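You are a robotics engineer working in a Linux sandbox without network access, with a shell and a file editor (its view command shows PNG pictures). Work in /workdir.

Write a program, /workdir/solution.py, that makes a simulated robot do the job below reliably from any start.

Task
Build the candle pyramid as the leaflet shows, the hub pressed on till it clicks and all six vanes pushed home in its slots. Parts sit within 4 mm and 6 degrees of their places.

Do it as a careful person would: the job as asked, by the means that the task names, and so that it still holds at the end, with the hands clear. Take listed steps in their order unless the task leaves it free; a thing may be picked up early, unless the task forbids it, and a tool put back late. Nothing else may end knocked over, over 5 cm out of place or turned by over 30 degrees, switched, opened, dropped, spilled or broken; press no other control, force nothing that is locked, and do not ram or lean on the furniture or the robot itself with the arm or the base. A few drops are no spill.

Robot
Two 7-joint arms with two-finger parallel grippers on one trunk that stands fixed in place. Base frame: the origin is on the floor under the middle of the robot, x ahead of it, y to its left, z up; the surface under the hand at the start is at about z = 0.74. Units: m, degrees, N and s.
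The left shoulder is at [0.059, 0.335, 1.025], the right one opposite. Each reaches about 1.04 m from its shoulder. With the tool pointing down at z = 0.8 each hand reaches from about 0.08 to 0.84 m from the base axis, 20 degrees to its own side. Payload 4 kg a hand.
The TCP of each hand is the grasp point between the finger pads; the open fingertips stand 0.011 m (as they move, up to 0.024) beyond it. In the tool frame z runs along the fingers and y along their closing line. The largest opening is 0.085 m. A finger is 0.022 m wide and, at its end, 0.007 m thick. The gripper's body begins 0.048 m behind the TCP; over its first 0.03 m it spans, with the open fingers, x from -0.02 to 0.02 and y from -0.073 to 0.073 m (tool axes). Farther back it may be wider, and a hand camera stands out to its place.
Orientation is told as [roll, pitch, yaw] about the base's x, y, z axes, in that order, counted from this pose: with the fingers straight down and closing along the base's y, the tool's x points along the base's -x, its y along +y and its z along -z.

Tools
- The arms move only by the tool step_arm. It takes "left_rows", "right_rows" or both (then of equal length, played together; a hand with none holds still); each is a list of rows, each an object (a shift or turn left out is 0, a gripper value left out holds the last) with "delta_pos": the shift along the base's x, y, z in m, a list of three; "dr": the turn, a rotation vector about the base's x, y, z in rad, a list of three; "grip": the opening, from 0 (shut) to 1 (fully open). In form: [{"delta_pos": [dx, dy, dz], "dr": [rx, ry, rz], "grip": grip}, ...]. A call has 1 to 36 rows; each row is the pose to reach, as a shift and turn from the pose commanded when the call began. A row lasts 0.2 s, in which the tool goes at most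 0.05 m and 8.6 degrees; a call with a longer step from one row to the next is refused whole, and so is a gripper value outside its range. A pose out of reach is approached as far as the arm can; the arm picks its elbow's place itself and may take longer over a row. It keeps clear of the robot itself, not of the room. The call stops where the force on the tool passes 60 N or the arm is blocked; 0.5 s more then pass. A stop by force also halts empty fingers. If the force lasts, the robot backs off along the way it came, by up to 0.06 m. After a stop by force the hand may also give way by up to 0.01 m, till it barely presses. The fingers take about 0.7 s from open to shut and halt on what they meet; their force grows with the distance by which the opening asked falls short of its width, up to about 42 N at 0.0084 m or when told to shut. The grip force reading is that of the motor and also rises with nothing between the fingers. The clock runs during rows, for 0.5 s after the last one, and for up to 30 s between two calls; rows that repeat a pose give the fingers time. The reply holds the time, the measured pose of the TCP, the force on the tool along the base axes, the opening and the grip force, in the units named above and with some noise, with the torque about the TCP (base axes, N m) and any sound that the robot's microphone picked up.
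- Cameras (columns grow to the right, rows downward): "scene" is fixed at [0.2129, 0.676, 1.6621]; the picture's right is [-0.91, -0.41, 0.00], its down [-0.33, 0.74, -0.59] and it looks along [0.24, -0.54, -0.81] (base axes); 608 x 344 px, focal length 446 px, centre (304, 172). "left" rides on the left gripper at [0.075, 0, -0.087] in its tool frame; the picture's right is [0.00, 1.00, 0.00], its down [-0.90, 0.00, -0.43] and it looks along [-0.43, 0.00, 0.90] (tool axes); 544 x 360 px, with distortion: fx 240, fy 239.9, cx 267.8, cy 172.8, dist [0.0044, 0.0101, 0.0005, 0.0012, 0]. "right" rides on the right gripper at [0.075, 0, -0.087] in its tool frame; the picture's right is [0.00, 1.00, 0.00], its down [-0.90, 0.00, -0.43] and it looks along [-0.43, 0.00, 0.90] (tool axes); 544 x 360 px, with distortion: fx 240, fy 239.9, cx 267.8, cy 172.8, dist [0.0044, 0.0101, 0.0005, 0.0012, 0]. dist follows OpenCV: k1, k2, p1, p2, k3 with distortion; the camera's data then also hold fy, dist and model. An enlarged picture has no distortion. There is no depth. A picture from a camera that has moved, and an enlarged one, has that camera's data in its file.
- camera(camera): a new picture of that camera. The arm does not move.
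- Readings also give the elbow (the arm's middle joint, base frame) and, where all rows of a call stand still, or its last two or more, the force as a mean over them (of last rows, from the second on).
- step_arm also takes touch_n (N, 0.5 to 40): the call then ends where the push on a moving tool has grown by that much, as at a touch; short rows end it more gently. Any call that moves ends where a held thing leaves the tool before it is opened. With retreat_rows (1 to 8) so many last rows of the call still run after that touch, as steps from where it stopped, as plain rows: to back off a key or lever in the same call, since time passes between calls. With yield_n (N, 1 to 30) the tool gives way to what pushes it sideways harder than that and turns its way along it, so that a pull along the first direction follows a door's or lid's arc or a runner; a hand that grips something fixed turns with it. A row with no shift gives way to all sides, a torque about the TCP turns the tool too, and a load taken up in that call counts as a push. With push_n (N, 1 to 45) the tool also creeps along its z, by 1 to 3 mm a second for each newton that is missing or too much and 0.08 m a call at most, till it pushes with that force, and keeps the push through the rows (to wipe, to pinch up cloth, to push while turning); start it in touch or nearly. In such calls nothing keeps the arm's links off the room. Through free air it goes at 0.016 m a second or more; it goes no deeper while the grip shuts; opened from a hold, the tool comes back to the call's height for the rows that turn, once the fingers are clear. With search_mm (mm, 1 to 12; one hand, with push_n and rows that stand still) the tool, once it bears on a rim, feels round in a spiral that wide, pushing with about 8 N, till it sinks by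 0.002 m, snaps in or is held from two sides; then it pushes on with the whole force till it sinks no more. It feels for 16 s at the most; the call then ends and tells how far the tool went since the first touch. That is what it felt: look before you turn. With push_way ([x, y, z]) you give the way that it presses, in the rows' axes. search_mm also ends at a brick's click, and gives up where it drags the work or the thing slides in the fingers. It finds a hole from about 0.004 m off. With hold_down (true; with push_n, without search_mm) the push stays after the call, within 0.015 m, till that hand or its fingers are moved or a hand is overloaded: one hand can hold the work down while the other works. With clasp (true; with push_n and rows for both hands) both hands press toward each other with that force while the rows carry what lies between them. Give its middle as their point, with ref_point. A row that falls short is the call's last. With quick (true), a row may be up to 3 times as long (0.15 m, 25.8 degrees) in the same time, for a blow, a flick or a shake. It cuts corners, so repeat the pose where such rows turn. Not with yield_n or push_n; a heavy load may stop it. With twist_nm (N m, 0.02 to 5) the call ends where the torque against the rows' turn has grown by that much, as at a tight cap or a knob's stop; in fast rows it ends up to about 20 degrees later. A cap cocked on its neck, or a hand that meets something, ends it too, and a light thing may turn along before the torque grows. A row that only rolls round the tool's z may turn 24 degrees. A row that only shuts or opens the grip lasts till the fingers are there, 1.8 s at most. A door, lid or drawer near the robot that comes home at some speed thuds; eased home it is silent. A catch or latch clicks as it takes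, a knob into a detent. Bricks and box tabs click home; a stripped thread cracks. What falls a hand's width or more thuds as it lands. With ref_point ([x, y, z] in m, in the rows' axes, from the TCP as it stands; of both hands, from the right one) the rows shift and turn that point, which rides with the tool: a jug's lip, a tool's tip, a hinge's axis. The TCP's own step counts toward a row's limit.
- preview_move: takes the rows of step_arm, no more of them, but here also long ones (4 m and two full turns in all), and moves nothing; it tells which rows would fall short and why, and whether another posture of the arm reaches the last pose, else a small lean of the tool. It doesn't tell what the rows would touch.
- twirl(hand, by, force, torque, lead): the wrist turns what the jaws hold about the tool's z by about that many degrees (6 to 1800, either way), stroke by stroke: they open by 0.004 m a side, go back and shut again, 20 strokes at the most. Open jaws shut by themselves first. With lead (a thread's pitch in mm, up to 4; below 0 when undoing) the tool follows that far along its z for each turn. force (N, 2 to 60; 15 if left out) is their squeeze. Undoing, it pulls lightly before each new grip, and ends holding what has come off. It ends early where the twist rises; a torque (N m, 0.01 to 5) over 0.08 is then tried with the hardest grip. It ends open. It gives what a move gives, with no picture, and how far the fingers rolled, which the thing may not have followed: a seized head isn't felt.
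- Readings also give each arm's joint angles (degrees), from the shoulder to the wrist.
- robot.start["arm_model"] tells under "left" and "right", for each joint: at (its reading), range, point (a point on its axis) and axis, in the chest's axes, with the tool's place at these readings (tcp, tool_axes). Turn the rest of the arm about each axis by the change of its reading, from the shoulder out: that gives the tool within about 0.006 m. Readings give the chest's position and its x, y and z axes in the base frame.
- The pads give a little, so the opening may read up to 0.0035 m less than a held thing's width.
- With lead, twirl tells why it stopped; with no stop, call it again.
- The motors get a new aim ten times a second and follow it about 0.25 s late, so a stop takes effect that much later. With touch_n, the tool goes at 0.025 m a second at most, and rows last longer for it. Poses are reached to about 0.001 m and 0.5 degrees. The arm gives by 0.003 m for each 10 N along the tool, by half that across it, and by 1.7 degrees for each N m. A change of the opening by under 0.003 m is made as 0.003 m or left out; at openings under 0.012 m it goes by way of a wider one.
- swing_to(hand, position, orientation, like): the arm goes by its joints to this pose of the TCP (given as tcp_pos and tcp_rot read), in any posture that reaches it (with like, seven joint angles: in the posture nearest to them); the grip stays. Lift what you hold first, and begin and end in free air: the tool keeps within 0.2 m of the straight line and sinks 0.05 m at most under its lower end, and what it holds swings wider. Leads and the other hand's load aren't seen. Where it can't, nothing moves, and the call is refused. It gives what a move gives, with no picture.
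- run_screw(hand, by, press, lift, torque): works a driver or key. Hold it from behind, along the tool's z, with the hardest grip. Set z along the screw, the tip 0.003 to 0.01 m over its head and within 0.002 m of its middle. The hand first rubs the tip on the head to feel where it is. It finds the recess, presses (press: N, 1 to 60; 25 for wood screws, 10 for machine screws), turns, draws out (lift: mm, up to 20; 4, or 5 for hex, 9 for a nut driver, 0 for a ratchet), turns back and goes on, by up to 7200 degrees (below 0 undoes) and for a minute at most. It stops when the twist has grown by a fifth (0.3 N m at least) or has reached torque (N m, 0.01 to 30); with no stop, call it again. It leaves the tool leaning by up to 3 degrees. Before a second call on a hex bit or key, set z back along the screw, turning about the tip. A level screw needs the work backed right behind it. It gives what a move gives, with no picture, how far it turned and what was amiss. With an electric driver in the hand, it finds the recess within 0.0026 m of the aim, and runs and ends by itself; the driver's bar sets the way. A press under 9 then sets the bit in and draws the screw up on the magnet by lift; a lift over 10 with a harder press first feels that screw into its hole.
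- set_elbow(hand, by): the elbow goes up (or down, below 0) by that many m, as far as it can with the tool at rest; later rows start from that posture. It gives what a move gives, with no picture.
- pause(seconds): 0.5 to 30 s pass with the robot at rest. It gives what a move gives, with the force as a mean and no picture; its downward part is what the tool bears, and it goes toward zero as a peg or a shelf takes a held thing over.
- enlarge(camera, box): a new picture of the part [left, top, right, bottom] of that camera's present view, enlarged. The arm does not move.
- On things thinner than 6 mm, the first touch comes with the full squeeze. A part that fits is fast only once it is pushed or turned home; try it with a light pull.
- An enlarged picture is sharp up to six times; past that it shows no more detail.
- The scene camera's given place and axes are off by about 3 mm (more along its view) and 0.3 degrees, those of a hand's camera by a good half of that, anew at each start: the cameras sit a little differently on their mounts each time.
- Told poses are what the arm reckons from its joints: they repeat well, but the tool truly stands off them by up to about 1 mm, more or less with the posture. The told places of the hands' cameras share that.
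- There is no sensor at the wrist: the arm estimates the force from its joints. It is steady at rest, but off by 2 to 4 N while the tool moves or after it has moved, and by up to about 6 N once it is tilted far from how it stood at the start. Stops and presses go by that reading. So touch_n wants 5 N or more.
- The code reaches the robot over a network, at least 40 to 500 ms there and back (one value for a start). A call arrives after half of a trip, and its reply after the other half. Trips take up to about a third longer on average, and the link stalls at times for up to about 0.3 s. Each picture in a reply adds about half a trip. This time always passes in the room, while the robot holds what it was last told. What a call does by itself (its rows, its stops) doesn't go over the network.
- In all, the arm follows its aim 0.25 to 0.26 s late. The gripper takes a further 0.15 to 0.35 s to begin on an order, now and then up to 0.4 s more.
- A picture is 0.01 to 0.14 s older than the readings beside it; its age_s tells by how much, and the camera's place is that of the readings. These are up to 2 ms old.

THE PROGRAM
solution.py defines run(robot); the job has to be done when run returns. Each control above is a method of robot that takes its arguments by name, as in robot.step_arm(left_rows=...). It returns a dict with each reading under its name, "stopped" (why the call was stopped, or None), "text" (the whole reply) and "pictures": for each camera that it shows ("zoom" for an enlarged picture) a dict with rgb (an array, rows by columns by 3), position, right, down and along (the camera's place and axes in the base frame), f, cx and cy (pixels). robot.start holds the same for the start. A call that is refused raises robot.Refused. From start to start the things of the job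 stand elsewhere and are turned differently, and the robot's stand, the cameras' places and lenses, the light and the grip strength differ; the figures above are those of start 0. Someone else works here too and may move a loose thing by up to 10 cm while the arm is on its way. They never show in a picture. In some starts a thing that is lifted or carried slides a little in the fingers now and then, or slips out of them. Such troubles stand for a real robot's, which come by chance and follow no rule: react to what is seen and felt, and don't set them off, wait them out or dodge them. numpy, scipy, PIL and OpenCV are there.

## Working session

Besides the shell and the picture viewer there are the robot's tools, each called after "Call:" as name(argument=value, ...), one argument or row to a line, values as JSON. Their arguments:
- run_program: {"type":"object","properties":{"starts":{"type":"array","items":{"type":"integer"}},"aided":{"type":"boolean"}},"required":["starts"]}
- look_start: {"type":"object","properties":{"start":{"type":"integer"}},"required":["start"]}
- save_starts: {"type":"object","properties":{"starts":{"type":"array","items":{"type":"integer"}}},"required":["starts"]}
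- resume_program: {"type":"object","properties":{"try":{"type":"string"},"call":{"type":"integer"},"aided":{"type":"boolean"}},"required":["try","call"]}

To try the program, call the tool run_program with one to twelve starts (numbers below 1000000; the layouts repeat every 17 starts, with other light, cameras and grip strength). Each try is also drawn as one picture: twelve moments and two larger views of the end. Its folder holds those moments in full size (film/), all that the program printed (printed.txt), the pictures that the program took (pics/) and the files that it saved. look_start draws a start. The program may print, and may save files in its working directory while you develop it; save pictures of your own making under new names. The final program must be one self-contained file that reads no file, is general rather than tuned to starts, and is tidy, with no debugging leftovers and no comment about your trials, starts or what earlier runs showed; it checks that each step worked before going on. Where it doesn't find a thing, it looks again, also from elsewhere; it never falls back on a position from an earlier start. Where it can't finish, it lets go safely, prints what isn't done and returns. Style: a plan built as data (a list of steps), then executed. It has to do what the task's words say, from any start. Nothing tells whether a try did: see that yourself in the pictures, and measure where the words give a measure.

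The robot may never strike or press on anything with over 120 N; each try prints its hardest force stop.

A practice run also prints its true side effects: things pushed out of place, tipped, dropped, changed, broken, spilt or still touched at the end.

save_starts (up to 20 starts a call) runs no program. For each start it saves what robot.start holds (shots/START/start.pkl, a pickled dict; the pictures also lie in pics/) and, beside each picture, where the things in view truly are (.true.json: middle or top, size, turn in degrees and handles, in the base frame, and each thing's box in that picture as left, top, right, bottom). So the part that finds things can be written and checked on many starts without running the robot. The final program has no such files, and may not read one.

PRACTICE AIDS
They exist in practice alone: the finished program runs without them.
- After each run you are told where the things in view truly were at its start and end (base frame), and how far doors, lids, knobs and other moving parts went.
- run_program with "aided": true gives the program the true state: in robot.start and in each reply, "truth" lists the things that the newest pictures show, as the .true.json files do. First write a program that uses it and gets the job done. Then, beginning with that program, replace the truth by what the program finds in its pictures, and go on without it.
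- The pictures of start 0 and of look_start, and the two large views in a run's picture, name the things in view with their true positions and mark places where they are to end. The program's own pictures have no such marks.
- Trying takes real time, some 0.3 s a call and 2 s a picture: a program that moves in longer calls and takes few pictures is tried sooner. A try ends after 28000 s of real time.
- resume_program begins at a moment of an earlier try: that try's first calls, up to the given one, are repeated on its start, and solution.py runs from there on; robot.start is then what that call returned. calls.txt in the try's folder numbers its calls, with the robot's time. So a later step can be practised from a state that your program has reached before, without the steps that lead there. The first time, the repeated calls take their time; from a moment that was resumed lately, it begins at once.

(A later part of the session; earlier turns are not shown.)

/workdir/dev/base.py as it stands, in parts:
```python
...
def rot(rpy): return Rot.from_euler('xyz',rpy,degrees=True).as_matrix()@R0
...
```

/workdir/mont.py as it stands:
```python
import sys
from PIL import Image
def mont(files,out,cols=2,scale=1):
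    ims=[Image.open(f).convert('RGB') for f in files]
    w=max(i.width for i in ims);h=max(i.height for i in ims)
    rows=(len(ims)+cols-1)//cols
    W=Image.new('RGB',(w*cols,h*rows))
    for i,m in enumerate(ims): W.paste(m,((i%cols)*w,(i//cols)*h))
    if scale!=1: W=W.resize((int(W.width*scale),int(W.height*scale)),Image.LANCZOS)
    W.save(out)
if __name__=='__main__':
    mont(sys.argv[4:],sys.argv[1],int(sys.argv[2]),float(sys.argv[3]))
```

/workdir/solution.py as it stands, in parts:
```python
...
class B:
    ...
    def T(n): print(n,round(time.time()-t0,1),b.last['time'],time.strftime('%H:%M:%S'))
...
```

Call:
run_program(
  starts=[2,3,4,6,7,8],
)

```text
start 2: the program ran to its end; ended at 17 s after 16 calls; force stops 0; side effects: none; picture: runs/005_start2/film.png
truly, at the start (base frame, m): pyramid base middle [0.527, 0.069, 0.758], turned -88.0 degrees; pyramid turntable middle [0.712, 0.463, 0.838], turned 104.0 degrees; skep figure middle [0.362, 0.06, 0.762], turned 31.0 degrees; apple tree figure middle [0.294, 0.235, 0.773], turned 35.0 degrees; turned post middle [0.5, 0.476, 0.844], turned -85.0 degrees; beeswax candle middle [0.415, 0.468, 0.79], turned -85.0 degrees; turned post middle [0.506, 0.412, 0.844], turned -85.0 degrees; beeswax candle middle [0.421, 0.404, 0.79], turned -85.0 degrees; turned post middle [0.512, 0.348, 0.844], turned -85.0 degrees; beeswax candle middle [0.427, 0.341, 0.79], turned -85.0 degrees; turned post middle [0.518, 0.285, 0.844], turned -85.0 degrees; beeswax candle middle [0.433, 0.277, 0.79], turned -85.0 degrees; pyramid cross middle [0.515, -0.266, 0.77], turned -92.0 degrees; pyramid vane middle [0.421, -0.161, 0.771], turned -92.0 degrees; pyramid vane middle [0.416, -0.286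, 0.771], turned -92.0 degrees; pyramid vane middle [0.374, -0.159, 0.771], turned -92.0 degrees
truly, at the end (base frame, m): pyramid base middle [0.527, 0.069, 0.758], turned -88.0 degrees; pyramid turntable middle [0.712, 0.463, 0.838], turned 104.0 degrees; skep figure middle [0.362, 0.06, 0.762], turned 31.0 degrees; apple tree figure middle [0.294, 0.235, 0.773], turned 35.0 degrees; turned post middle [0.5, 0.476, 0.844], turned -85.0 degrees; beeswax candle middle [0.415, 0.468, 0.79], turned -85.0 degrees; turned post middle [0.506, 0.412, 0.844], turned -85.0 degrees; beeswax candle middle [0.421, 0.404, 0.79], turned -85.0 degrees; turned post middle [0.512, 0.348, 0.844], turned -85.0 degrees; beeswax candle middle [0.427, 0.341, 0.79], turned -85.0 degrees; turned post middle [0.518, 0.285, 0.844], turned -85.0 degrees; beeswax candle middle [0.433, 0.277, 0.79], turned -85.0 degrees; pyramid cross middle [0.515, -0.266, 0.77], turned -92.0 degrees; pyramid vane middle [0.421, -0.161, 0.771], turned -92.0 degrees; pyramid vane middle [0.416, -0.286, 0.771], turned -92.0 degrees; pyramid vane middle [0.374, -0.159, 0.771], turned -92.0 degrees
move left [0.42 0.3  1.15] [0. 0. 0.] err [-0.3 -0.1  0. ] 0.14 None [-0.7, -1.2, 0.1] [-9.6, 7.1, -16.6, 80.1, 1.9, 93.0, 173.3]
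move right [ 0.42 -0.3   1.15] [0. 0. 0.] err [-0.2 -1.   0.7] 0.22 None [1.7, -0.1, -1.2] [-22.8, 8.3, -32.5, 79.7, 4.4, 93.1, 170.7]
moved 2.4 3.5 02:31:22
move left [0.4  0.3  1.15] [ 0. 12.  0.] err [-0.6 -0.4  0.4] 0.22 None [0.0, 0.7, 0.8] [-8.1, 13.3, -16.8, 73.9, 2.4, 105.1, 171.7]
m 3.0 4.4 02:31:23
c 3.7 4.4 02:31:23
move left [0.52 0.3  1.12] [0. 0. 0.] err [ 1.  -0.3 -0.5] 0.37 None [1.0, 0.5, 1.6] [-6.9, 21.9, -16.8, 66.7, 5.9, 92.5, 171.6]
m 4.7 5.9 02:31:24
c 5.7 5.9 02:31:25
move left [0.42 0.06 1.12] [ 0. 10.  0.] err [-0.5  0.4  0.2] 0.36 None [0.1, 0.5, 1.0] [20.4, 27.0, -23.5, 60.6, 4.1, 101.7, 138.2]
m 6.9 8.0 02:31:27
c 7.5 8.0 02:31:27
move left [0.42 0.3  1.15] [0. 0. 0.] err [0.3 0.5 0.3] 0.3 None [0.5, -1.2, 1.2] [-8.2, 7.2, -14.8, 79.9, 1.6, 93.2, 173.9]
move right [ 0.4  -0.3   1.15] [ 0. 12.  0.] err [-0.6  0.3  0.6] 0.16 None [2.2, 0.0, 0.9] [-19.3, 15.1, -32.8, 73.5, 5.7, 105.4, 167.4]
m 9.3 11.3 02:31:29
c 10.0 11.3 02:31:30
move right [ 0.52 -0.3   1.12] [0. 0. 0.] err [0.8 0.1 0. ] 0.32 None [0.8, -0.7, -0.3] [-15.4, 23.9, -32.0, 66.3, 12.2, 93.4, 166.3]
m 11.0 12.8 02:31:31
c 11.5 12.8 02:31:31
move right [ 0.42 -0.06  1.12] [ 0. 10.  0.] err [-0.8  0.3 -1. ] 0.15 None [0.3, -1.5, 0.6] [14.5, 29.2, -35.9, 60.3, 9.6, 102.2, 133.7]
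m 13.1 15.0 02:31:33
c 13.7 15.0 02:31:33
move right [ 0.42 -0.3   1.15] [0. 0. 0.] err [ 0.6 -0.8  0.7] 0.0 None [0.7, 1.0, 1.1] [-21.5, 8.4, -31.2, 79.5, 4.4, 93.3, 170.9]
end 15.1 17.3 02:31:35

start 3: the program ran to its end; ended at 16 s after 16 calls; force stops 0; side effects: none; picture: runs/005_start3/film.png
truly, at the start (base frame, m): pyramid base middle [0.495, 0.006, 0.758], turned -77.0 degrees; pyramid turntable middle [0.473, 0.504, 0.844], turned -161.0 degrees; skep figure middle [0.261, 0.115, 0.762], turned -126.0 degrees; apple tree figure middle [0.555, 0.347, 0.767], turned -42.0 degrees; turned post middle [0.419, 0.419, 0.844], turned -94.0 degrees; beeswax candle middle [0.334, 0.425, 0.79], turned -94.0 degrees; turned post middle [0.414, 0.355, 0.844], turned -94.0 degrees; beeswax candle middle [0.329, 0.361, 0.79], turned -94.0 degrees; turned post middle [0.409, 0.291, 0.844], turned -94.0 degrees; beeswax candle middle [0.325, 0.297, 0.79], turned -94.0 degrees; turned post middle [0.405, 0.227, 0.844], turned -94.0 degrees; beeswax candle middle [0.32, 0.233, 0.79], turned -94.0 degrees; pyramid cross middle [0.465, -0.389, 0.77], turned -113.0 degrees; pyramid vane middle [0.415, -0.257, 0.771], turned -113.0 degrees; pyramid vane middle [0.366, -0.373, 0.771], turned -113.0 degrees; pyramid vane middle [0.371, -0.239, 0.771], turned -113.0 degrees
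truly, at the end (base frame, m): pyramid base middle [0.495, 0.006, 0.758], turned -77.0 degrees; pyramid turntable middle [0.473, 0.504, 0.844], turned -161.0 degrees; skep figure middle [0.261, 0.115, 0.762], turned -126.0 degrees; apple tree figure middle [0.555, 0.347, 0.767], turned -42.0 degrees; turned post middle [0.419, 0.419, 0.844], turned -94.0 degrees; beeswax candle middle [0.334, 0.425, 0.79], turned -94.0 degrees; turned post middle [0.414, 0.355, 0.844], turned -94.0 degrees; beeswax candle middle [0.329, 0.361, 0.79], turned -94.0 degrees; turned post middle [0.409, 0.291, 0.844], turned -94.0 degrees; beeswax candle middle [0.325, 0.297, 0.79], turned -94.0 degrees; turned post middle [0.405, 0.227, 0.844], turned -94.0 degrees; beeswax candle middle [0.32, 0.233, 0.79], turned -94.0 degrees; pyramid cross middle [0.465, -0.389, 0.77], turned -113.0 degrees; pyramid vane middle [0.415, -0.257, 0.771], turned -113.0 degrees; pyramid vane middle [0.366, -0.373, 0.771], turned -113.0 degrees; pyramid vane middle [0.371, -0.239, 0.771], turned -113.0 degrees
move left [0.42 0.3  1.15] [0. 0. 0.] err [ 0.  -0.4  0.4] 0.33 None [1.1, 0.8, 0.4] [-37.4, 11.3, -52.8, 79.3, 9.0, 93.6, 166.0]
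move right [ 0.42 -0.3   1.15] [0. 0. 0.] err [-0.9 -0.2  0.2] 0.4 None [-1.1, 1.4, -0.6] [-49.2, 17.7, -74.7, 79.4, 17.2, 95.2, 156.9]
moved 2.0 2.9 02:31:23
move left [0.4  0.3  1.15] [ 0. 12.  0.] err [ 0.   0.3 -0.3] 0.42 None [1.7, -1.3, 0.9] [-31.0, 18.6, -51.8, 73.3, 10.9, 105.9, 160.9]
m 2.7 3.9 02:31:24
c 3.5 3.9 02:31:25
move left [0.52 0.3  1.12] [0. 0. 0.] err [ 0.2  0.1 -0.6] 0.36 None [-0.1, 0.5, -0.4] [-24.0, 27.4, -49.3, 66.3, 20.4, 95.0, 160.1]
m 4.4 5.5 02:31:26
c 5.1 5.5 02:31:26
move left [0.42 0.06 1.12] [ 0. 10.  0.] err [-0.6 -0.8  0.6] 0.22 None [1.2, -0.3, -0.8] [9.1, 32.2, -49.0, 59.7, 15.9, 103.5, 128.2]
m 6.4 7.7 02:31:28
c 7.0 7.7 02:31:28
move left [0.42 0.3  1.15] [0. 0. 0.] err [0.2 0.5 0. ] 0.28 None [0.8, -0.4, -1.8] [-35.6, 10.9, -49.8, 79.3, 8.1, 93.5, 167.1]
move right [ 0.4  -0.3   1.15] [ 0. 12.  0.] err [-0.3  0.  -0.1] 0.39 None [0.2, -0.5, 0.7] [-38.6, 24.6, -69.9, 73.0, 17.9, 107.9, 152.3]
m 9.0 10.8 02:31:30
c 9.7 10.8 02:31:31
move right [ 0.52 -0.3   1.12] [0. 0. 0.] err [ 0.6 -0.6 -0.2] 0.68 None [-2.2, 0.8, 1.1] [-29.4, 32.7, -65.0, 65.5, 29.3, 98.5, 153.3]
m 10.7 12.4 02:31:32
c 11.2 12.4 02:31:32
move right [ 0.42 -0.06  1.12] [ 0. 10.  0.] err [-0.6  1.3  0.3] 0.54 None [-0.3, -0.3, 0.4] [5.6, 35.3, -60.3, 59.9, 22.6, 104.8, 123.2]
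m 12.5 14.4 02:31:34
c 13.0 14.4 02:31:34
move right [ 0.42 -0.3   1.15] [0. 0. 0.] err [-0.5 -0.9  0.4] 0.55 None [-1.9, 1.1, 0.7] [-48.7, 18.1, -74.1, 78.9, 16.9, 95.7, 157.1]
end 14.5 16.5 02:31:36

start 4: the program ran to its end; ended at 18 s after 16 calls; force stops 0; side effects: none; picture: runs/005_start4/film.png
truly, at the start (base frame, m): pyramid base middle [0.364, -0.021, 0.758], turned 4.0 degrees; pyramid turntable middle [0.529, 0.501, 0.838], turned 177.0 degrees; skep figure middle [0.461, 0.327, 0.777], turned 151.0 degrees; apple tree figure middle [0.578, 0.134, 0.773], turned 6.0 degrees; turned post middle [0.379, 0.407, 0.844], turned -89.0 degrees; beeswax candle middle [0.294, 0.405, 0.79], turned -89.0 degrees; turned post middle [0.381, 0.343, 0.844], turned -89.0 degrees; beeswax candle middle [0.296, 0.341, 0.79], turned -89.0 degrees; turned post middle [0.382, 0.279, 0.844], turned -89.0 degrees; beeswax candle middle [0.297, 0.277, 0.79], turned -89.0 degrees; turned post middle [0.384, 0.215, 0.844], turned -89.0 degrees; beeswax candle middle [0.299, 0.213, 0.79], turned -89.0 degrees; pyramid cross middle [0.546, -0.364, 0.77], turned -93.0 degrees; pyramid vane middle [0.454, -0.258, 0.771], turned -93.0 degrees; pyramid vane middle [0.447, -0.383, 0.771], turned -93.0 degrees; pyramid vane middle [0.407, -0.256, 0.771], turned -93.0 degrees
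truly, at the end (base frame, m): pyramid base middle [0.364, -0.021, 0.758], turned 4.0 degrees; pyramid turntable middle [0.529, 0.506, 0.838], turned 177.0 degrees; skep figure middle [0.461, 0.327, 0.777], turned 151.0 degrees; apple tree figure middle [0.578, 0.134, 0.773], turned 6.0 degrees; turned post middle [0.379, 0.407, 0.844], turned -89.0 degrees; beeswax candle middle [0.294, 0.405, 0.79], turned -89.0 degrees; turned post middle [0.381, 0.343, 0.844], turned -89.0 degrees; beeswax candle middle [0.296, 0.341, 0.79], turned -89.0 degrees; turned post middle [0.382, 0.279, 0.844], turned -89.0 degrees; beeswax candle middle [0.297, 0.277, 0.79], turned -89.0 degrees; turned post middle [0.384, 0.215, 0.844], turned -89.0 degrees; beeswax candle middle [0.299, 0.213, 0.79], turned -89.0 degrees; pyramid cross middle [0.546, -0.364, 0.77], turned -93.0 degrees; pyramid vane middle [0.454, -0.258, 0.771], turned -93.0 degrees; pyramid vane middle [0.447, -0.383, 0.771], turned -93.0 degrees; pyramid vane middle [0.407, -0.256, 0.771], turned -93.0 degrees
move left [0.42 0.3  1.15] [0. 0. 0.] err [-0.4  0.1  0.3] 0.1 None [-0.6, -0.1, -0.3] [-22.5, 8.3, -32.4, 79.7, 4.4, 93.2, 170.7]
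move right [ 0.42 -0.3   1.15] [0. 0. 0.] err [0.2 0.2 0.1] 0.36 None [1.0, -0.9, 0.4] [-41.9, 12.8, -59.7, 79.3, 11.0, 93.7, 163.7]
moved 3.2 3.0 02:31:25
move left [0.4  0.3  1.15] [ 0. 12.  0.] err [-0.3  0.   1. ] 0.24 None [-0.2, 0.1, 0.1] [-19.4, 14.9, -32.6, 73.5, 5.4, 105.3, 167.9]
m 4.1 4.1 02:31:26
c 4.8 4.1 02:31:26
move left [0.52 0.3  1.12] [0. 0. 0.] err [ 0.1  0.1 -1.1] 0.37 None [-0.7, 0.1, 0.1] [-15.2, 23.6, -31.7, 66.7, 12.3, 93.1, 166.2]
m 6.3 5.9 02:31:28
c 7.1 5.9 02:31:29
move left [0.42 0.06 1.12] [ 0. 10.  0.] err [-0.1 -0.1  0.1] 0.33 None [-0.7, 0.6, -0.3] [14.7, 29.1, -35.7, 60.1, 9.6, 102.3, 133.6]
m 9.4 8.2 02:31:31
c 10.1 8.2 02:31:32
move left [0.42 0.3  1.15] [0. 0. 0.] err [-0.1  0.3  0.3] 0.54 None [-0.3, -0.6, -1.4] [-21.9, 8.2, -31.0, 79.7, 3.7, 93.1, 171.5]
move right [ 0.4  -0.3   1.15] [ 0. 12.  0.] err [ 0.2 -0.9 -0.7] 0.44 None [1.5, -0.3, 0.3] [-33.6, 20.5, -57.8, 73.1, 13.3, 106.6, 158.5]
m 13.7 11.7 02:31:35
c 14.6 11.7 02:31:36
move right [ 0.52 -0.3   1.12] [0. 0. 0.] err [0.2 0.2 0.1] 0.62 None [-1.1, 1.7, 1.1] [-26.0, 29.0, -54.4, 65.8, 23.0, 96.1, 157.4]
m 16.5 13.5 02:31:38
c 17.4 13.5 02:31:39
move right [ 0.42 -0.06  1.12] [ 0. 10.  0.] err [-1.   1.1 -0.1] 0.36 None [0.8, -0.9, -0.8] [7.7, 33.0, -52.8, 60.1, 18.1, 103.5, 126.5]
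m 19.5 15.8 02:31:41
c 20.3 15.8 02:31:42
move right [ 0.42 -0.3   1.15] [0. 0. 0.] err [ 0.4 -0.9  0.7] 0.57 None [-0.3, 0.7, 0.1] [-41.6, 12.9, -58.8, 79.0, 10.6, 94.0, 164.5]
end 22.6 18.1 02:31:44

start 6: the program ran to its end; ended at 22 s after 16 calls; force stops 0; side effects: none; picture: runs/005_start6/film.png
truly, at the start (base frame, m): pyramid base middle [0.529, -0.121, 0.758], turned -99.0 degrees; pyramid turntable middle [0.619, 0.348, 0.844], turned 111.0 degrees; skep figure middle [0.282, 0.125, 0.753], turned 63.0 degrees; apple tree figure middle [0.299, 0.035, 0.773], turned -37.0 degrees; turned post middle [0.428, 0.317, 0.844], turned -85.0 degrees; beeswax candle middle [0.343, 0.31, 0.79], turned -85.0 degrees; turned post middle [0.433, 0.253, 0.844], turned -85.0 degrees; beeswax candle middle [0.348, 0.246, 0.79], turned -85.0 degrees; turned post middle [0.438, 0.189, 0.844], turned -85.0 degrees; beeswax candle middle [0.354, 0.182, 0.79], turned -85.0 degrees; turned post middle [0.444, 0.126, 0.844], turned -85.0 degrees; beeswax candle middle [0.359, 0.119, 0.79], turned -85.0 degrees; pyramid cross middle [0.601, -0.451, 0.77], turned -92.0 degrees; pyramid vane middle [0.506, -0.346, 0.771], turned -92.0 degrees; pyramid vane middle [0.502, -0.471, 0.771], turned -92.0 degrees; pyramid vane middle [0.459, -0.345, 0.771], turned -92.0 degrees
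truly, at the end (base frame, m): pyramid base middle [0.529, -0.121, 0.758], turned -99.0 degrees; pyramid turntable middle [0.619, 0.348, 0.844], turned 111.0 degrees; skep figure middle [0.282, 0.125, 0.753], turned 63.0 degrees; apple tree figure middle [0.299, 0.035, 0.773], turned -37.0 degrees; turned post middle [0.428, 0.317, 0.844], turned -85.0 degrees; beeswax candle middle [0.343, 0.31, 0.79], turned -85.0 degrees; turned post middle [0.433, 0.253, 0.844], turned -85.0 degrees; beeswax candle middle [0.348, 0.246, 0.79], turned -85.0 degrees; turned post middle [0.438, 0.189, 0.844], turned -85.0 degrees; beeswax candle middle [0.354, 0.182, 0.79], turned -85.0 degrees; turned post middle [0.444, 0.126, 0.844], turned -85.0 degrees; beeswax candle middle [0.359, 0.119, 0.79], turned -85.0 degrees; pyramid cross middle [0.601, -0.451, 0.77], turned -92.0 degrees; pyramid vane middle [0.506, -0.346, 0.771], turned -92.0 degrees; pyramid vane middle [0.502, -0.471, 0.771], turned -92.0 degrees; pyramid vane middle [0.459, -0.345, 0.771], turned -92.0 degrees
move left [0.42 0.3  1.15] [0. 0. 0.] err [-0.3 -0.3  0.5] 0.1 None [-0.8, -0.3, -0.6] [-9.9, 7.1, -16.9, 80.1, 2.0, 93.1, 173.2]
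move right [ 0.42 -0.3   1.15] [0. 0. 0.] err [-0.8 -0.2  0.4] 0.25 None [-0.6, 0.3, -1.0] [-51.2, 23.5, -85.5, 79.2, 23.7, 97.8, 149.7]
moved 2.4 3.6 02:31:41
move left [0.4  0.3  1.15] [ 0. 12.  0.] err [-0.7  0.2  0.2] 0.28 None [0.8, 1.1, -0.9] [-8.4, 13.3, -17.1, 74.0, 2.4, 105.0, 171.7]
m 3.3 4.9 02:31:42
c 4.2 4.9 02:31:43
move left [0.52 0.3  1.12] [0. 0. 0.] err [ 0.9  0.4 -0.8] 0.44 None [-0.4, 0.2, 0.3] [-7.2, 21.8, -17.1, 66.9, 5.9, 92.4, 171.4]
m 5.4 7.0 02:31:44
c 6.4 7.0 02:31:45
move left [0.42 0.06 1.12] [ 0. 10.  0.] err [-0.7 -0.5  0.4] 0.56 None [0.6, -0.6, -0.3] [21.6, 26.8, -21.7, 60.5, 3.6, 101.8, 138.6]
m 7.9 9.9 02:31:46
c 8.5 9.9 02:31:47
move left [0.42 0.3  1.15] [0. 0. 0.] err [0.1 0.8 0.2] 0.64 None [1.3, -0.7, -1.0] [-8.8, 7.4, -15.2, 79.8, 1.4, 93.5, 174.1]
move right [ 0.4  -0.3   1.15] [ 0. 12.  0.] err [0.  0.1 1.2] 0.2 None [-0.2, 0.1, -0.9] [-40.2, 28.9, -78.8, 72.5, 22.3, 110.3, 146.7]
m 11.0 14.1 02:31:49
c 11.7 14.1 02:31:50
move right [ 0.52 -0.3   1.12] [0. 0. 0.] err [ 0.4  0.  -1.4] 0.32 None [-1.4, 1.0, -1.1] [-31.5, 35.8, -73.0, 66.0, 34.4, 100.2, 149.0]
m 12.9 16.1 02:31:51
c 13.6 16.1 02:31:52
move right [ 0.42 -0.06  1.12] [ 0. 10.  0.] err [-0.6  0.4  0.3] 0.36 None [-0.1, 0.7, -1.6] [3.8, 37.8, -67.2, 59.7, 26.8, 106.3, 119.8]
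m 15.2 18.8 02:31:54
c 15.7 18.8 02:31:54
move right [ 0.42 -0.3   1.15] [0. 0. 0.] err [-0.3 -1.   0.1] 0.44 None [0.6, 1.4, -1.0] [-51.5, 24.1, -86.4, 79.3, 24.2, 98.0, 149.1]
end 17.3 21.6 02:31:56

start 7: the program ran to its end; ended at 22 s after 16 calls; force stops 0; side effects: none; picture: runs/005_start7/film.png
truly, at the start (base frame, m): pyramid base middle [0.494, -0.046, 0.758], turned -90.0 degrees; pyramid turntable middle [0.58, 0.416, 0.838], turned -159.0 degrees; skep figure middle [0.387, 0.419, 0.762], turned -13.0 degrees; apple tree figure middle [0.292, 0.091, 0.773], turned 45.0 degrees; turned post middle [0.465, 0.339, 0.844], turned -88.0 degrees; beeswax candle middle [0.38, 0.336, 0.79], turned -88.0 degrees; turned post middle [0.467, 0.275, 0.844], turned -88.0 degrees; beeswax candle middle [0.382, 0.272, 0.79], turned -88.0 degrees; turned post middle [0.469, 0.211, 0.844], turned -88.0 degrees; beeswax candle middle [0.384, 0.208, 0.79], turned -88.0 degrees; turned post middle [0.471, 0.147, 0.844], turned -88.0 degrees; beeswax candle middle [0.386, 0.144, 0.79], turned -88.0 degrees; pyramid cross middle [0.553, -0.369, 0.77], turned -95.0 degrees; pyramid vane middle [0.465, -0.259, 0.771], turned -95.0 degrees; pyramid vane middle [0.454, -0.383, 0.771], turned -95.0 degrees; pyramid vane middle [0.418, -0.255, 0.771], turned -95.0 degrees
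truly, at the end (base frame, m): pyramid base middle [0.494, -0.046, 0.758], turned -90.0 degrees; pyramid turntable middle [0.58, 0.416, 0.838], turned -159.0 degrees; skep figure middle [0.387, 0.419, 0.762], turned -13.0 degrees; apple tree figure middle [0.292, 0.091, 0.773], turned 45.0 degrees; turned post middle [0.465, 0.339, 0.844], turned -88.0 degrees; beeswax candle middle [0.38, 0.336, 0.79], turned -88.0 degrees; turned post middle [0.467, 0.275, 0.844], turned -88.0 degrees; beeswax candle middle [0.382, 0.272, 0.79], turned -88.0 degrees; turned post middle [0.469, 0.211, 0.844], turned -88.0 degrees; beeswax candle middle [0.384, 0.208, 0.79], turned -88.0 degrees; turned post middle [0.471, 0.147, 0.844], turned -88.0 degrees; beeswax candle middle [0.386, 0.144, 0.79], turned -88.0 degrees; pyramid cross middle [0.553, -0.369, 0.77], turned -95.0 degrees; pyramid vane middle [0.465, -0.259, 0.771], turned -95.0 degrees; pyramid vane middle [0.454, -0.383, 0.771], turned -95.0 degrees; pyramid vane middle [0.418, -0.255, 0.771], turned -95.0 degrees
move left [0.42 0.3  1.15] [0. 0. 0.] err [0.  0.4 0.1] 0.14 None [1.2, 0.3, -0.5] [-28.4, 9.4, -40.0, 79.5, 5.9, 93.3, 169.0]
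move right [ 0.42 -0.3   1.15] [0. 0. 0.] err [-0.1 -0.9  0.9] 0.33 None [-0.3, 1.8, -0.8] [-49.8, 19.6, -77.7, 79.0, 19.0, 96.1, 155.1]
moved 2.2 3.4 02:31:42
move left [0.4  0.3  1.15] [ 0. 12.  0.] err [ 0.3 -0.1 -0.1] 0.36 None [1.6, 0.2, 1.8] [-24.0, 16.2, -40.1, 73.4, 7.6, 105.4, 165.1]
m 3.0 4.6 02:31:43
c 4.0 4.6 02:31:44
move left [0.52 0.3  1.12] [0. 0. 0.] err [ 0.6 -0.2 -0.7] 0.55 None [-1.4, 0.7, 0.3] [-18.9, 25.1, -38.7, 66.2, 15.3, 94.0, 164.1]
m 5.4 7.1 02:31:45
c 6.1 7.1 02:31:46
move left [0.42 0.06 1.12] [ 0. 10.  0.] err [-1.3 -0.5  0.9] 0.52 None [0.1, 0.9, -0.5] [12.2, 29.9, -41.2, 60.3, 12.2, 102.4, 131.4]
m 7.5 9.8 02:31:47
c 8.3 9.8 02:31:48
move left [0.42 0.3  1.15] [0. 0. 0.] err [ 0.9  0.2 -0.3] 0.41 None [-0.7, -0.8, 1.1] [-27.0, 9.3, -38.2, 79.4, 5.6, 93.2, 169.8]
move right [ 0.4  -0.3   1.15] [ 0. 12.  0.] err [0.4 0.4 0.4] 0.14 None [1.3, 0.2, -1.0] [-38.9, 26.0, -72.3, 72.5, 19.0, 108.8, 150.8]
m 11.2 14.5 02:31:51
c 11.8 14.5 02:31:51
move right [ 0.52 -0.3   1.12] [0. 0. 0.] err [ 0.4  0.4 -0.7] 0.22 None [0.5, 0.1, -0.1] [-30.2, 33.1, -67.2, 66.3, 30.8, 98.4, 151.7]
m 13.1 16.7 02:31:53
c 13.9 16.7 02:31:54
move right [ 0.42 -0.06  1.12] [ 0. 10.  0.] err [-1.  -0.1  0.3] 0.32 None [-0.2, -1.9, -0.2] [4.8, 36.0, -62.0, 59.7, 23.2, 105.3, 122.3]
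m 15.2 19.5 02:31:55
c 16.2 19.5 02:31:56
move right [ 0.42 -0.3   1.15] [0. 0. 0.] err [ 0.1  0.1 -0.2] 0.25 None [-0.3, 0.5, 0.0] [-49.8, 19.9, -78.5, 79.2, 19.6, 96.1, 154.4]
end 17.7 22.1 02:31:57

start 8: the program ran to its end; ended at 22 s after 16 calls; force stops 0; side effects: none; picture: runs/005_start8/film.png
truly, at the start (base frame, m): pyramid base middle [0.497, 0.001, 0.758], turned -88.0 degrees; pyramid turntable middle [0.659, 0.405, 0.844], turned 149.0 degrees; skep figure middle [0.695, 0.276, 0.753], turned 92.0 degrees; apple tree figure middle [0.6, 0.142, 0.752], turned 144.0 degrees; turned post middle [0.472, 0.387, 0.844], turned -80.0 degrees; beeswax candle middle [0.388, 0.373, 0.79], turned -80.0 degrees; turned post middle [0.483, 0.324, 0.844], turned -80.0 degrees; beeswax candle middle [0.399, 0.31, 0.79], turned -80.0 degrees; turned post middle [0.493, 0.261, 0.844], turned -80.0 degrees; beeswax candle middle [0.41, 0.247, 0.79], turned -80.0 degrees; turned post middle [0.504, 0.198, 0.844], turned -80.0 degrees; beeswax candle middle [0.42, 0.184, 0.79], turned -80.0 degrees; pyramid cross middle [0.581, -0.33, 0.77], turned -73.0 degrees; pyramid vane middle [0.458, -0.261, 0.771], turned -73.0 degrees; pyramid vane middle [0.494, -0.38, 0.771], turned -73.0 degrees; pyramid vane middle [0.413, -0.274, 0.771], turned -73.0 degrees
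truly, at the end (base frame, m): pyramid base middle [0.497, 0.001, 0.758], turned -88.0 degrees; pyramid turntable middle [0.659, 0.405, 0.844], turned 149.0 degrees; skep figure middle [0.695, 0.276, 0.753], turned 92.0 degrees; apple tree figure middle [0.6, 0.142, 0.752], turned 144.0 degrees; turned post middle [0.472, 0.387, 0.844], turned -80.0 degrees; beeswax candle middle [0.388, 0.373, 0.79], turned -80.0 degrees; turned post middle [0.483, 0.324, 0.844], turned -80.0 degrees; beeswax candle middle [0.399, 0.31, 0.79], turned -80.0 degrees; turned post middle [0.493, 0.261, 0.844], turned -80.0 degrees; beeswax candle middle [0.41, 0.247, 0.79], turned -80.0 degrees; turned post middle [0.504, 0.198, 0.844], turned -80.0 degrees; beeswax candle middle [0.42, 0.184, 0.79], turned -80.0 degrees; pyramid cross middle [0.581, -0.33, 0.77], turned -73.0 degrees; pyramid vane middle [0.458, -0.261, 0.771], turned -73.0 degrees; pyramid vane middle [0.494, -0.38, 0.771], turned -73.0 degrees; pyramid vane middle [0.413, -0.274, 0.771], turned -73.0 degrees
move left [0.42 0.3  1.15] [0. 0. 0.] err [ 0.  -0.3  0. ] 0.24 None [-1.0, 0.3, 0.2] [-27.2, 8.9, -38.4, 79.7, 5.5, 93.0, 169.4]
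move right [ 0.42 -0.3   1.15] [0. 0. 0.] err [-0.6 -0.8  0.1] 0.32 None [-1.2, -0.1, 0.4] [-51.0, 22.1, -83.0, 79.3, 22.2, 97.1, 151.4]
moved 2.3 3.6 02:31:23
move left [0.4  0.3  1.15] [ 0. 12.  0.] err [-0.6 -0.1  0.2] 0.22 None [-0.5, -0.7, 0.5] [-22.9, 16.1, -38.5, 73.3, 7.2, 105.7, 165.7]
m 3.2 4.8 02:31:24
c 4.7 4.8 02:31:26
move left [0.52 0.3  1.12] [0. 0. 0.] err [ 0.6  0.  -0.5] 0.0 None [-2.0, 0.4, 0.6] [-18.4, 24.4, -37.3, 66.7, 14.5, 93.3, 164.5]
m 5.9 7.0 02:31:27
c 6.6 7.0 02:31:28
move left [0.42 0.06 1.12] [ 0. 10.  0.] err [-0.2  0.3  0.3] 0.18 None [0.2, 0.2, 0.4] [12.6, 29.9, -40.0, 60.1, 11.5, 102.6, 132.3]
m 8.2 9.9 02:31:29
c 9.0 9.9 02:31:30
move left [0.42 0.3  1.15] [0. 0. 0.] err [-0.6  1.1  0.4] 0.22 None [0.5, -0.3, -0.4] [-26.0, 8.8, -36.6, 79.6, 5.1, 93.3, 169.8]
move right [ 0.4  -0.3   1.15] [ 0. 12.  0.] err [ 0.2 -0.3  0.3] 0.0 None [-0.9, 1.3, -0.5] [-40.2, 27.9, -76.9, 72.7, 21.1, 109.5, 148.3]
m 11.2 14.1 02:31:32
c 12.1 14.1 02:31:33
move right [ 0.52 -0.3   1.12] [0. 0. 0.] err [ 0.5 -0.1 -0.4] 0.51 None [-0.5, -0.4, -0.9] [-30.9, 35.0, -71.0, 65.7, 33.2, 100.1, 149.9]
m 13.2 16.4 02:31:34
c 14.2 16.4 02:31:35
move right [ 0.42 -0.06  1.12] [ 0. 10.  0.] err [-0.9  0.4  0.3] 0.58 None [-0.9, 1.4, -2.2] [4.2, 37.3, -66.0, 59.8, 26.2, 106.1, 120.3]
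m 15.7 19.1 02:31:37
c 16.4 19.1 02:31:37
move right [ 0.42 -0.3   1.15] [0. 0. 0.] err [ 0.2 -0.6 -0.2] 0.46 None [-0.5, 0.2, -1.8] [-50.8, 23.3, -84.1, 78.9, 22.9, 97.7, 150.7]
end 18.2 22.0 02:31:39
```

```bash
cd /workdir; ls runs; for d in runs/*; do grep -E '^(moved|end)' $d/printed.txt; done; grep -E '^(m|c) ' runs/*start2/printed.txt
```

```text
002_start6
003_start0
004_start0
005_start2
005_start3
005_start4
005_start6
005_start7
005_start8
moved 2.4 3.5 02:31:22
end 15.1 17.3 02:31:35
moved 2.0 2.9 02:31:23
end 14.5 16.5 02:31:36
moved 3.2 3.0 02:31:25
end 22.6 18.1 02:31:44
moved 2.4 3.6 02:31:41
end 17.3 21.6 02:31:56
moved 2.2 3.4 02:31:42
end 17.7 22.1 02:31:57
moved 2.3 3.6 02:31:23
end 18.2 22.0 02:31:39
m 3.0 4.4 02:31:23
c 3.7 4.4 02:31:23
m 4.7 5.9 02:31:24
c 5.7 5.9 02:31:25
m 6.9 8.0 02:31:27
c 7.5 8.0 02:31:27
m 9.3 11.3 02:31:29
c 10.0 11.3 02:31:30
m 11.0 12.8 02:31:31
c 11.5 12.8 02:31:31
m 13.1 15.0 02:31:33
c 13.7 15.0 02:31:33
```

```bash
cd /workdir
ls runs/005_start2/pics/*.png | xargs -n1 basename | tr '\n' ' '; python3 mont.py pics/m.png 3 1 $(for s in 3 4 7 8; do ls runs/005_start$s/pics/*.png | grep -v 000_ | sed -n '1p;3p;4p'; done)
```

```text
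000_left.png 000_right.png 000_scene.png 004_left.png 007_left.png 009_left.png 013_right.png 015_right.png 017_right.png 
```

View /workdir/pics/m.png

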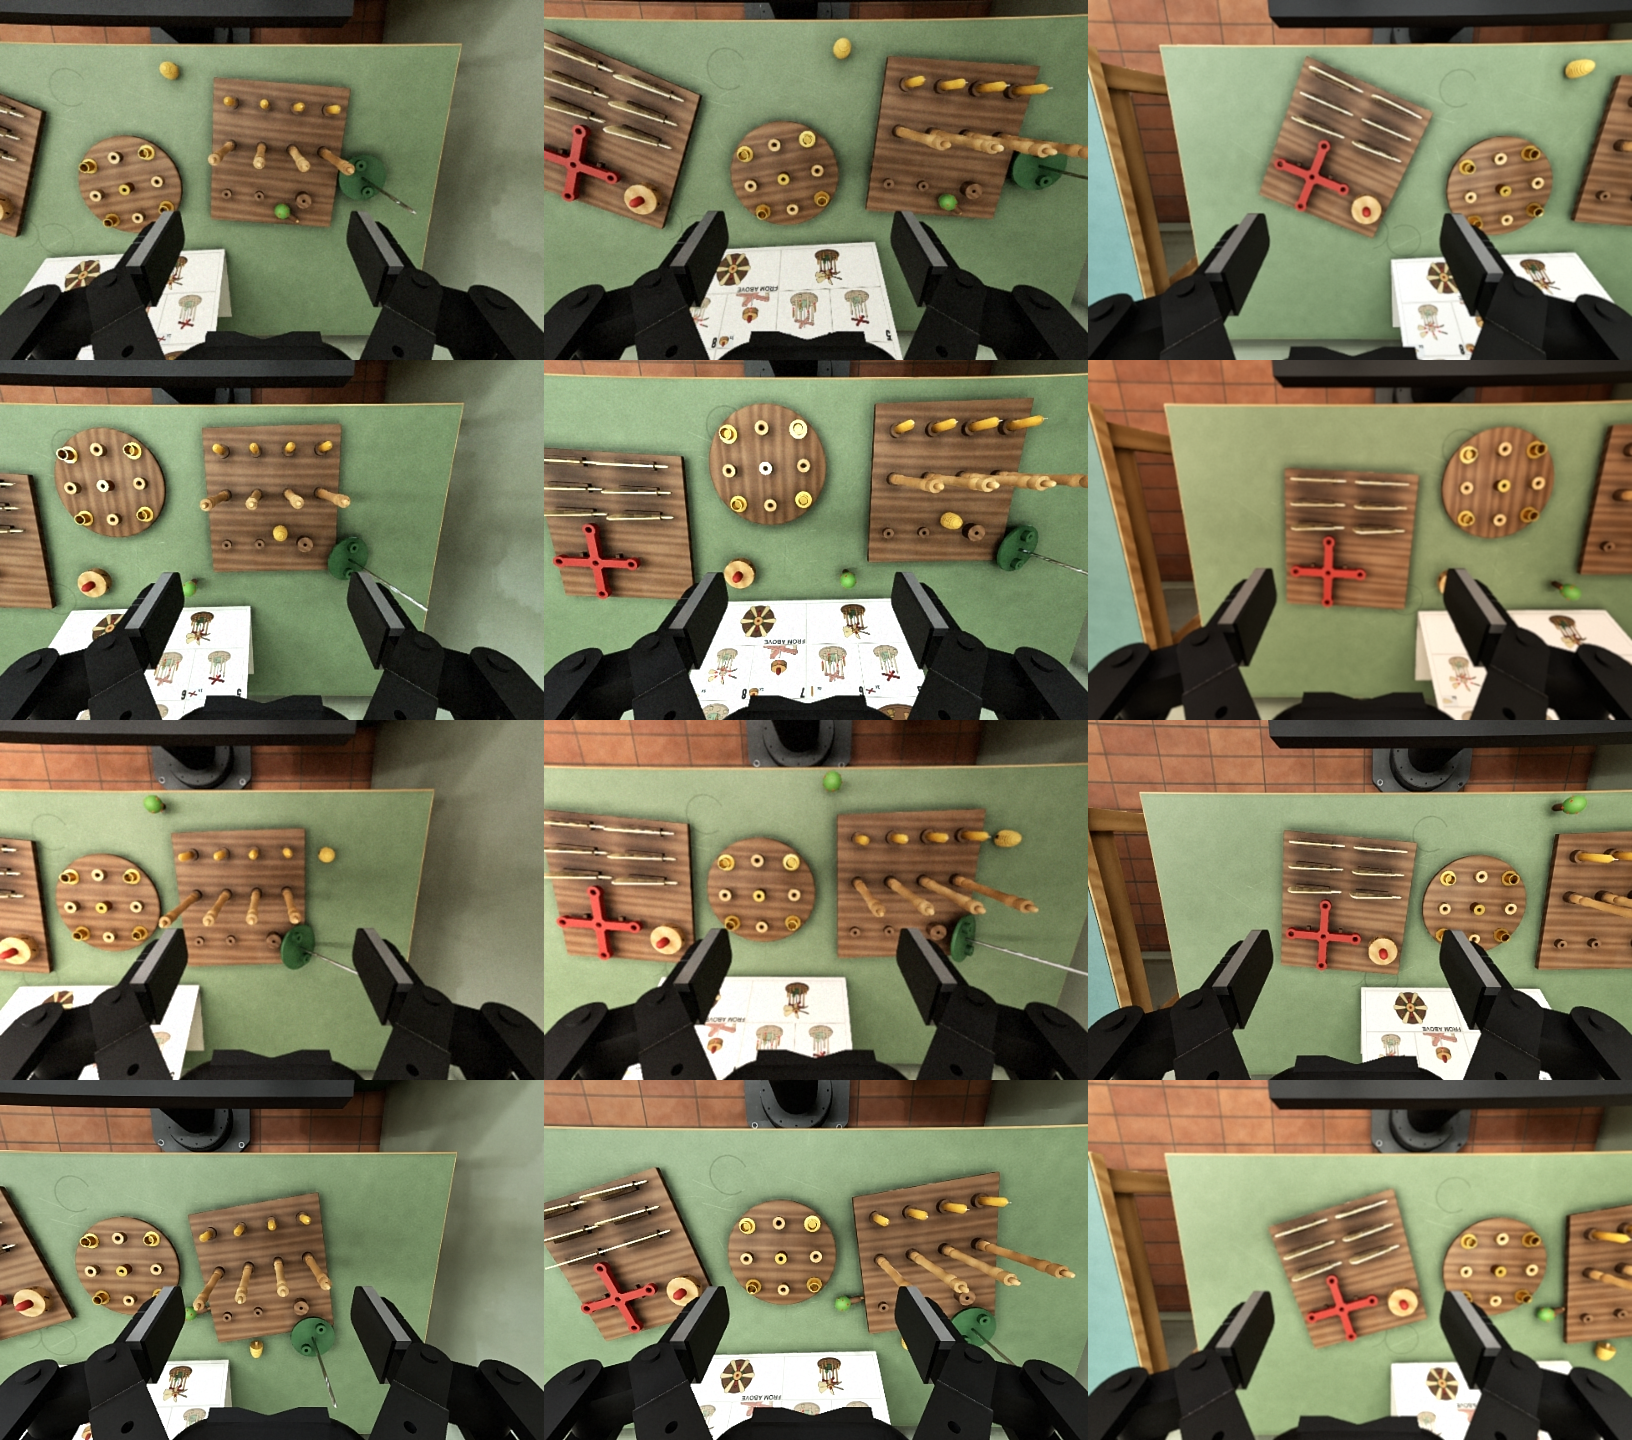

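```bash
cd /workdir; cat > dev/kin0.py <<'EOF'
import numpy as np,pickle,re,sys
from scipy.spatial.transform import Rotation as Rot
sys.path.insert(0,'dev')
from base import rot
class Kin:
    def __init__(s,st,h):
        m=st['arm_model'][h]; c=np.array(st['chest position'])
        s.at=np.radians(m['at']); s.pt=np.array(m['point'])+c; s.ax=np.array(m['axis']); s.ax/=np.linalg.norm(s.ax,axis=1)[:,None]
        s.tcp=np.array(m['tcp'])+c; s.R=np.array(m['tool_axes']).T; s.lim=np.radians(m['range'])
    def fk(s,q):
        R=np.eye(3);t=np.zeros(3);P=[];A=[]
        for i in range(7):
            P.append(R@s.pt[i]+t);A.append(R@s.ax[i])
            Q=Rot.from_rotvec(s.ax[i]*(q[i]-s.at[i])).as_matrix()
            t=t+R@(s.pt[i]-Q@s.pt[i]);R=R@Q
        return R@s.tcp+t,R@s.R,np.array(P),np.array(A)
    def track(s,q,p,R,n=20):
        p0,R0,_,_=s.fk(q); rv=Rot.from_matrix(R@R0.T).as_rotvec()
        for i in range(n+3):
            f=min(1,(i+1)/n); pt=p0+(p-p0)*f; Rt=Rot.from_rotvec(rv*f).as_matrix()@R0
            a,B,P,A=s.fk(q)
            J=np.r_[np.cross(A,a-P).T,A.T]
            e=np.r_[pt-a,Rot.from_matrix(Rt@B.T).as_rotvec()]
            q=q+J.T@np.linalg.solve(J@J.T+1e-5*np.eye(6),e)
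        return q
if __name__=='__main__':
    st=pickle.load(open('shots/0/start.pkl','rb'))
    K={h:Kin(st,h) for h in('left','right')}; q={h:K[h].at for h in K}
    for l in list(open('runs/003_start0/printed.txt'))+['R']+list(open('runs/004_start0/printed.txt'))[:40]:
        if l=='R': q={h:K[h].at for h in K}; continue
        if not l.startswith('move'): continue
        h=l.split()[1]; g=re.findall(r'\[([^\]]*)\]',l); f=lambda x:np.array([float(v) for v in x.replace(',',' ').split()])
        p,r,e,j=f(g[0]),f(g[1]),f(g[2]),np.radians(f(g[4]))
        qq=K[h].track(q[h],p,rot(r))
        print(h,r,np.round((K[h].fk(j)[0]-p)*1000-e,1),np.round(np.degrees(qq-j),0))
        q[h]=j
    for s in range(17):
        d=pickle.load(open(f'shots/{s}/start.pkl','rb'))['pictures'];print(s,d['scene']['position'],d['scene']['along'],d['scene']['f'],d['left']['cx'],d['left']['cy'],d['left']['fy'],d['left']['dist'][:2])
    P=K['left'].pt;print(np.linalg.norm(np.diff(np.r_[P,[K['left'].tcp]],axis=0),axis=1))
EOF
python3 dev/kin0.py
```

```text
left [ 0.  25.5  0. ] [0.1 0.  0.4] [ 0. -0.  1.  0. -0. -0.  0.]
left [0. 0. 0.] [-0.4  0.4 -0. ] [ 1. -0.  1.  0. -0. -0.  0.]
left [ 0.  15.5  0. ] [-0.1  0.3 -0.1] [ 5. -3. 13.  0. -7. -2.  5.]
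left [ 0.  25.5  0. ] [-0.3 -0.1  0.2] [-0.  0. -1.  0. -0. -0.  0.]
left [0. 0. 0.] [-0.1 -0.2 -0.4] [ 0.  0.  0. -0.  0.  0. -0.]
right [ 0.  25.5  0. ] [0.1 0.2 0.1] [ 0. -0.  0. -0. -0.  0. -0.]
right [  0.  -24.5   0. ] [-0.7  0.1  0. ] [-4.  1. -5. -0.  4.  2. -4.]
right [  0.  -19.5   0. ] [-0.2 -0.4  0. ] [ 0.  0.  0. -0. -2.  0.  2.]
right [ 0.  -0.1  0. ] [-0.1  0.1 -0.3] [ 0. -0. -0.  0.  0. -0. -0.]
left [ 0.  0. 90.] [-0.4 -0.  -0.2] [-0.  0. -0.  0. -0. -0.  0.]
left [ 0.  0. 90.] [0.2 0.2 0.4] [-0. -0.  0.  0. -0. -0. -0.]
left [ 0.  0. 90.] [-0.6  0.4  0.1] [ 0.  0.  0. -0.  0. -0. -0.]
left [ 0.  0. 90.] [-0.5  0.2 -0.2] [ 0.  0.  0. -0.  0.  0. -0.]
left [ 0.  0. 90.] [0.1 0.1 0.8] [-0. -0. -0.  0. -0.  0.  0.]
right [  0.  -64.5  90. ] [-0.3  0.5  0.6] [ -46.  -53.   92.   -3. -108.  -76.   82.]
right [  0.  -64.5  90. ] [-0.5  0.5  0.4] [ 0. 10. -0.  3.  2. -2.  9.]
right [  0.  -64.5  90. ] [-0.4  0.6  0.2] [ 0.  2. -1. -1. -0. -1.  6.]
right [  0.  -64.5  90. ] [0.  0.2 0.8] [ 1. -5. -2. -6. -1.  0.  3.]
left [ 0.  0. 90.] [-0.5  0.1  0.3] [-0. -0.  0.  0. -0. -0.  0.]
left [ 0.  0. 90.] [-0.5  0.2 -0.1] [-0.  0. -0. -0. -0.  0.  0.]
left [ 0.  0. 90.] [-0.2  0.8 -0. ] [ 0. -0. -0.  0. -0. -0.  0.]
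left [ 0.  0. 90.] [-0.1 -0.4  0.3] [ 0.  0.  0. -0.  0.  0. -0.]
left [ 0.  0. 90.] [-0.3  0.   0.1] [-0. -0. -0. -0. -0.  0.  0.]
left [ 0.  0. 90.] [0.2 0.  0.2] [-0. -0. -0.  0.  0. -0. -0.]
left [ 0.  0. 90.] [ 0.3 -0.1  0.4] [-1.  0. -0. -0. -1.  0.  1.]
left [ 0.  0. 90.] [-0.6  0.2  0.1] [-0.  0. -0.  0.  0. -0. -0.]
left [ 0.  0. 90.] [-0.6 -0.3  0.2] [-0.  0.  0. -0.  0.  0.  0.]
right [  0.  -64.5  90. ] [-0.7  0.5  0. ] [ 0. -2. -1. -4. -1. -0.  4.]
left [ 0.  0. 90.] [0.2 0.3 0.2] [ 0.  0. -0.  0.  0.  0. -0.]
left [ 0.  0. 90.] [-0.  -0.2  0.1] [-1. -0. -1.  0.  0. -1. -0.]
left [ 0.  0. 90.] [-0.6  0.4  0. ] [ 0.  0.  0. -0.  0.  0. -0.]
left [ 0.  0. 90.] [0.2 0.1 0.3] [-0.  0. -0. -0.  0.  0. -0.]
left [0. 0. 0.] [-0.3  0.4  0.4] [-0. -0. -0.  0.  0. -0. -0.]
left [0. 0. 0.] [ 0.1  0.2 -0. ] [ 0. -0.  0.  0. -1. -0.  0.]
left [0. 0. 0.] [0.3 0.2 0.2] [ 0.  0.  0. -0. -0.  0.  0.]
left [0. 0. 0.] [-0.1 -0.3  0.6] [ 0.  0.  1.  0. -0.  0. -0.]
left [ 0.  0. 90.] [-0.1  0.3 -0.4] [ 0.  0. -0. -0.  0.  0. -0.]
right [  0.  -64.5  90. ] [-0.   0.4  0.7] [ 0. -1. -0. -3. -1. -0.  4.]
left [0. 0. 0.] [-0.  -0.4  0.4] [-1. -1. -0.  1. -0. -1. -0.]
left [0. 0. 0.] [-0.4  0.1  0. ] [ 0.  0.  0. -0. -0.  0.  0.]
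left [0. 0. 0.] [ 0.6 -0.6  0.7] [ 0.  0.  0. -0. -0.  0. -0.]
left [0. 0. 0.] [-0.3 -0.5  0. ] [-0.  0.  0. -0. -0.  0.  0.]
0 [0.2129 0.676  1.6621] [ 0.2415 -0.5355 -0.8093] 445.6 267.8 172.8 239.9 [0.0044 0.0101]
1 [-0.8925 -1.3169  2.1067] [ 0.5971  0.5883 -0.5453] 472.6 267.8 172.8 239.9 [0.0044 0.0101]
2 [0.16   0.6736 1.5948] [ 0.3657 -0.542  -0.7566] 376.9 267.8 172.8 239.9 [0.0044 0.0101]
3 [ 0.0043 -0.0388  1.8799] [ 0.3734  0.0791 -0.9243] 472.6 267.8 172.8 239.9 [0.0044 0.0101]
4 [ 0.0454 -0.0025  1.9283] [ 0.3132  0.0197 -0.9495] 472.6 267.8 172.8 239.9 [0.0044 0.0101]
5 [-0.3191 -1.6842  2.1555] [ 0.3315  0.7488 -0.5739] 472.6 267.8 172.8 239.9 [0.0044 0.0101]
6 [ 0.1968 -0.0752  1.9125] [ 0.2616  0.0456 -0.9641] 472.6 267.8 172.8 239.9 [0.0044 0.0101]
7 [-0.2335 -1.0392  2.1403] [ 0.3946  0.5763 -0.7157] 472.6 267.8 172.8 239.9 [0.0044 0.0101]
8 [ 0.0588 -1.2162  1.1269] [ 0.3608  0.9123 -0.1938] 472.6 267.8 172.8 239.9 [0.0044 0.0101]
9 [0.2094 0.7431 1.5924] [ 0.2749 -0.544  -0.7928] 354.4 267.8 172.8 239.9 [0.0044 0.0101]
10 [ 0.2284 -0.1331  1.9176] [ 0.1235  0.1613 -0.9791] 324.5 267.8 172.8 239.9 [0.0044 0.0101]
11 [-0.5809 -1.5832  1.977 ] [ 0.4718  0.7301 -0.4943] 472.6 267.8 172.8 239.9 [0.0044 0.0101]
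12 [ 0.2352 -0.6693  1.5786] [ 0.2704  0.6149 -0.7408] 407.3 267.8 172.8 239.9 [0.0044 0.0101]
13 [ 0.1095 -0.0785  1.8886] [ 0.2778  0.0594 -0.9588] 472.6 267.8 172.8 239.9 [0.0044 0.0101]
14 [-0.0137 -0.7917  1.2399] [ 0.5266  0.7263 -0.4418] 448.1 267.8 172.8 239.9 [0.0044 0.0101]
15 [ 0.2128 -0.6983  1.5028] [ 0.3255  0.6636 -0.6735] 337.8 267.8 172.8 239.9 [0.0044 0.0101]
16 [ 0.2036 -0.0831  1.8707] [ 0.1596  0.1941 -0.9679] 330.1 267.8 172.8 239.9 [0.0044 0.0101]
[0.12851447 0.21052043 0.21042386 0.20849223 0.1058915  0.16750003
 0.14200018]
```

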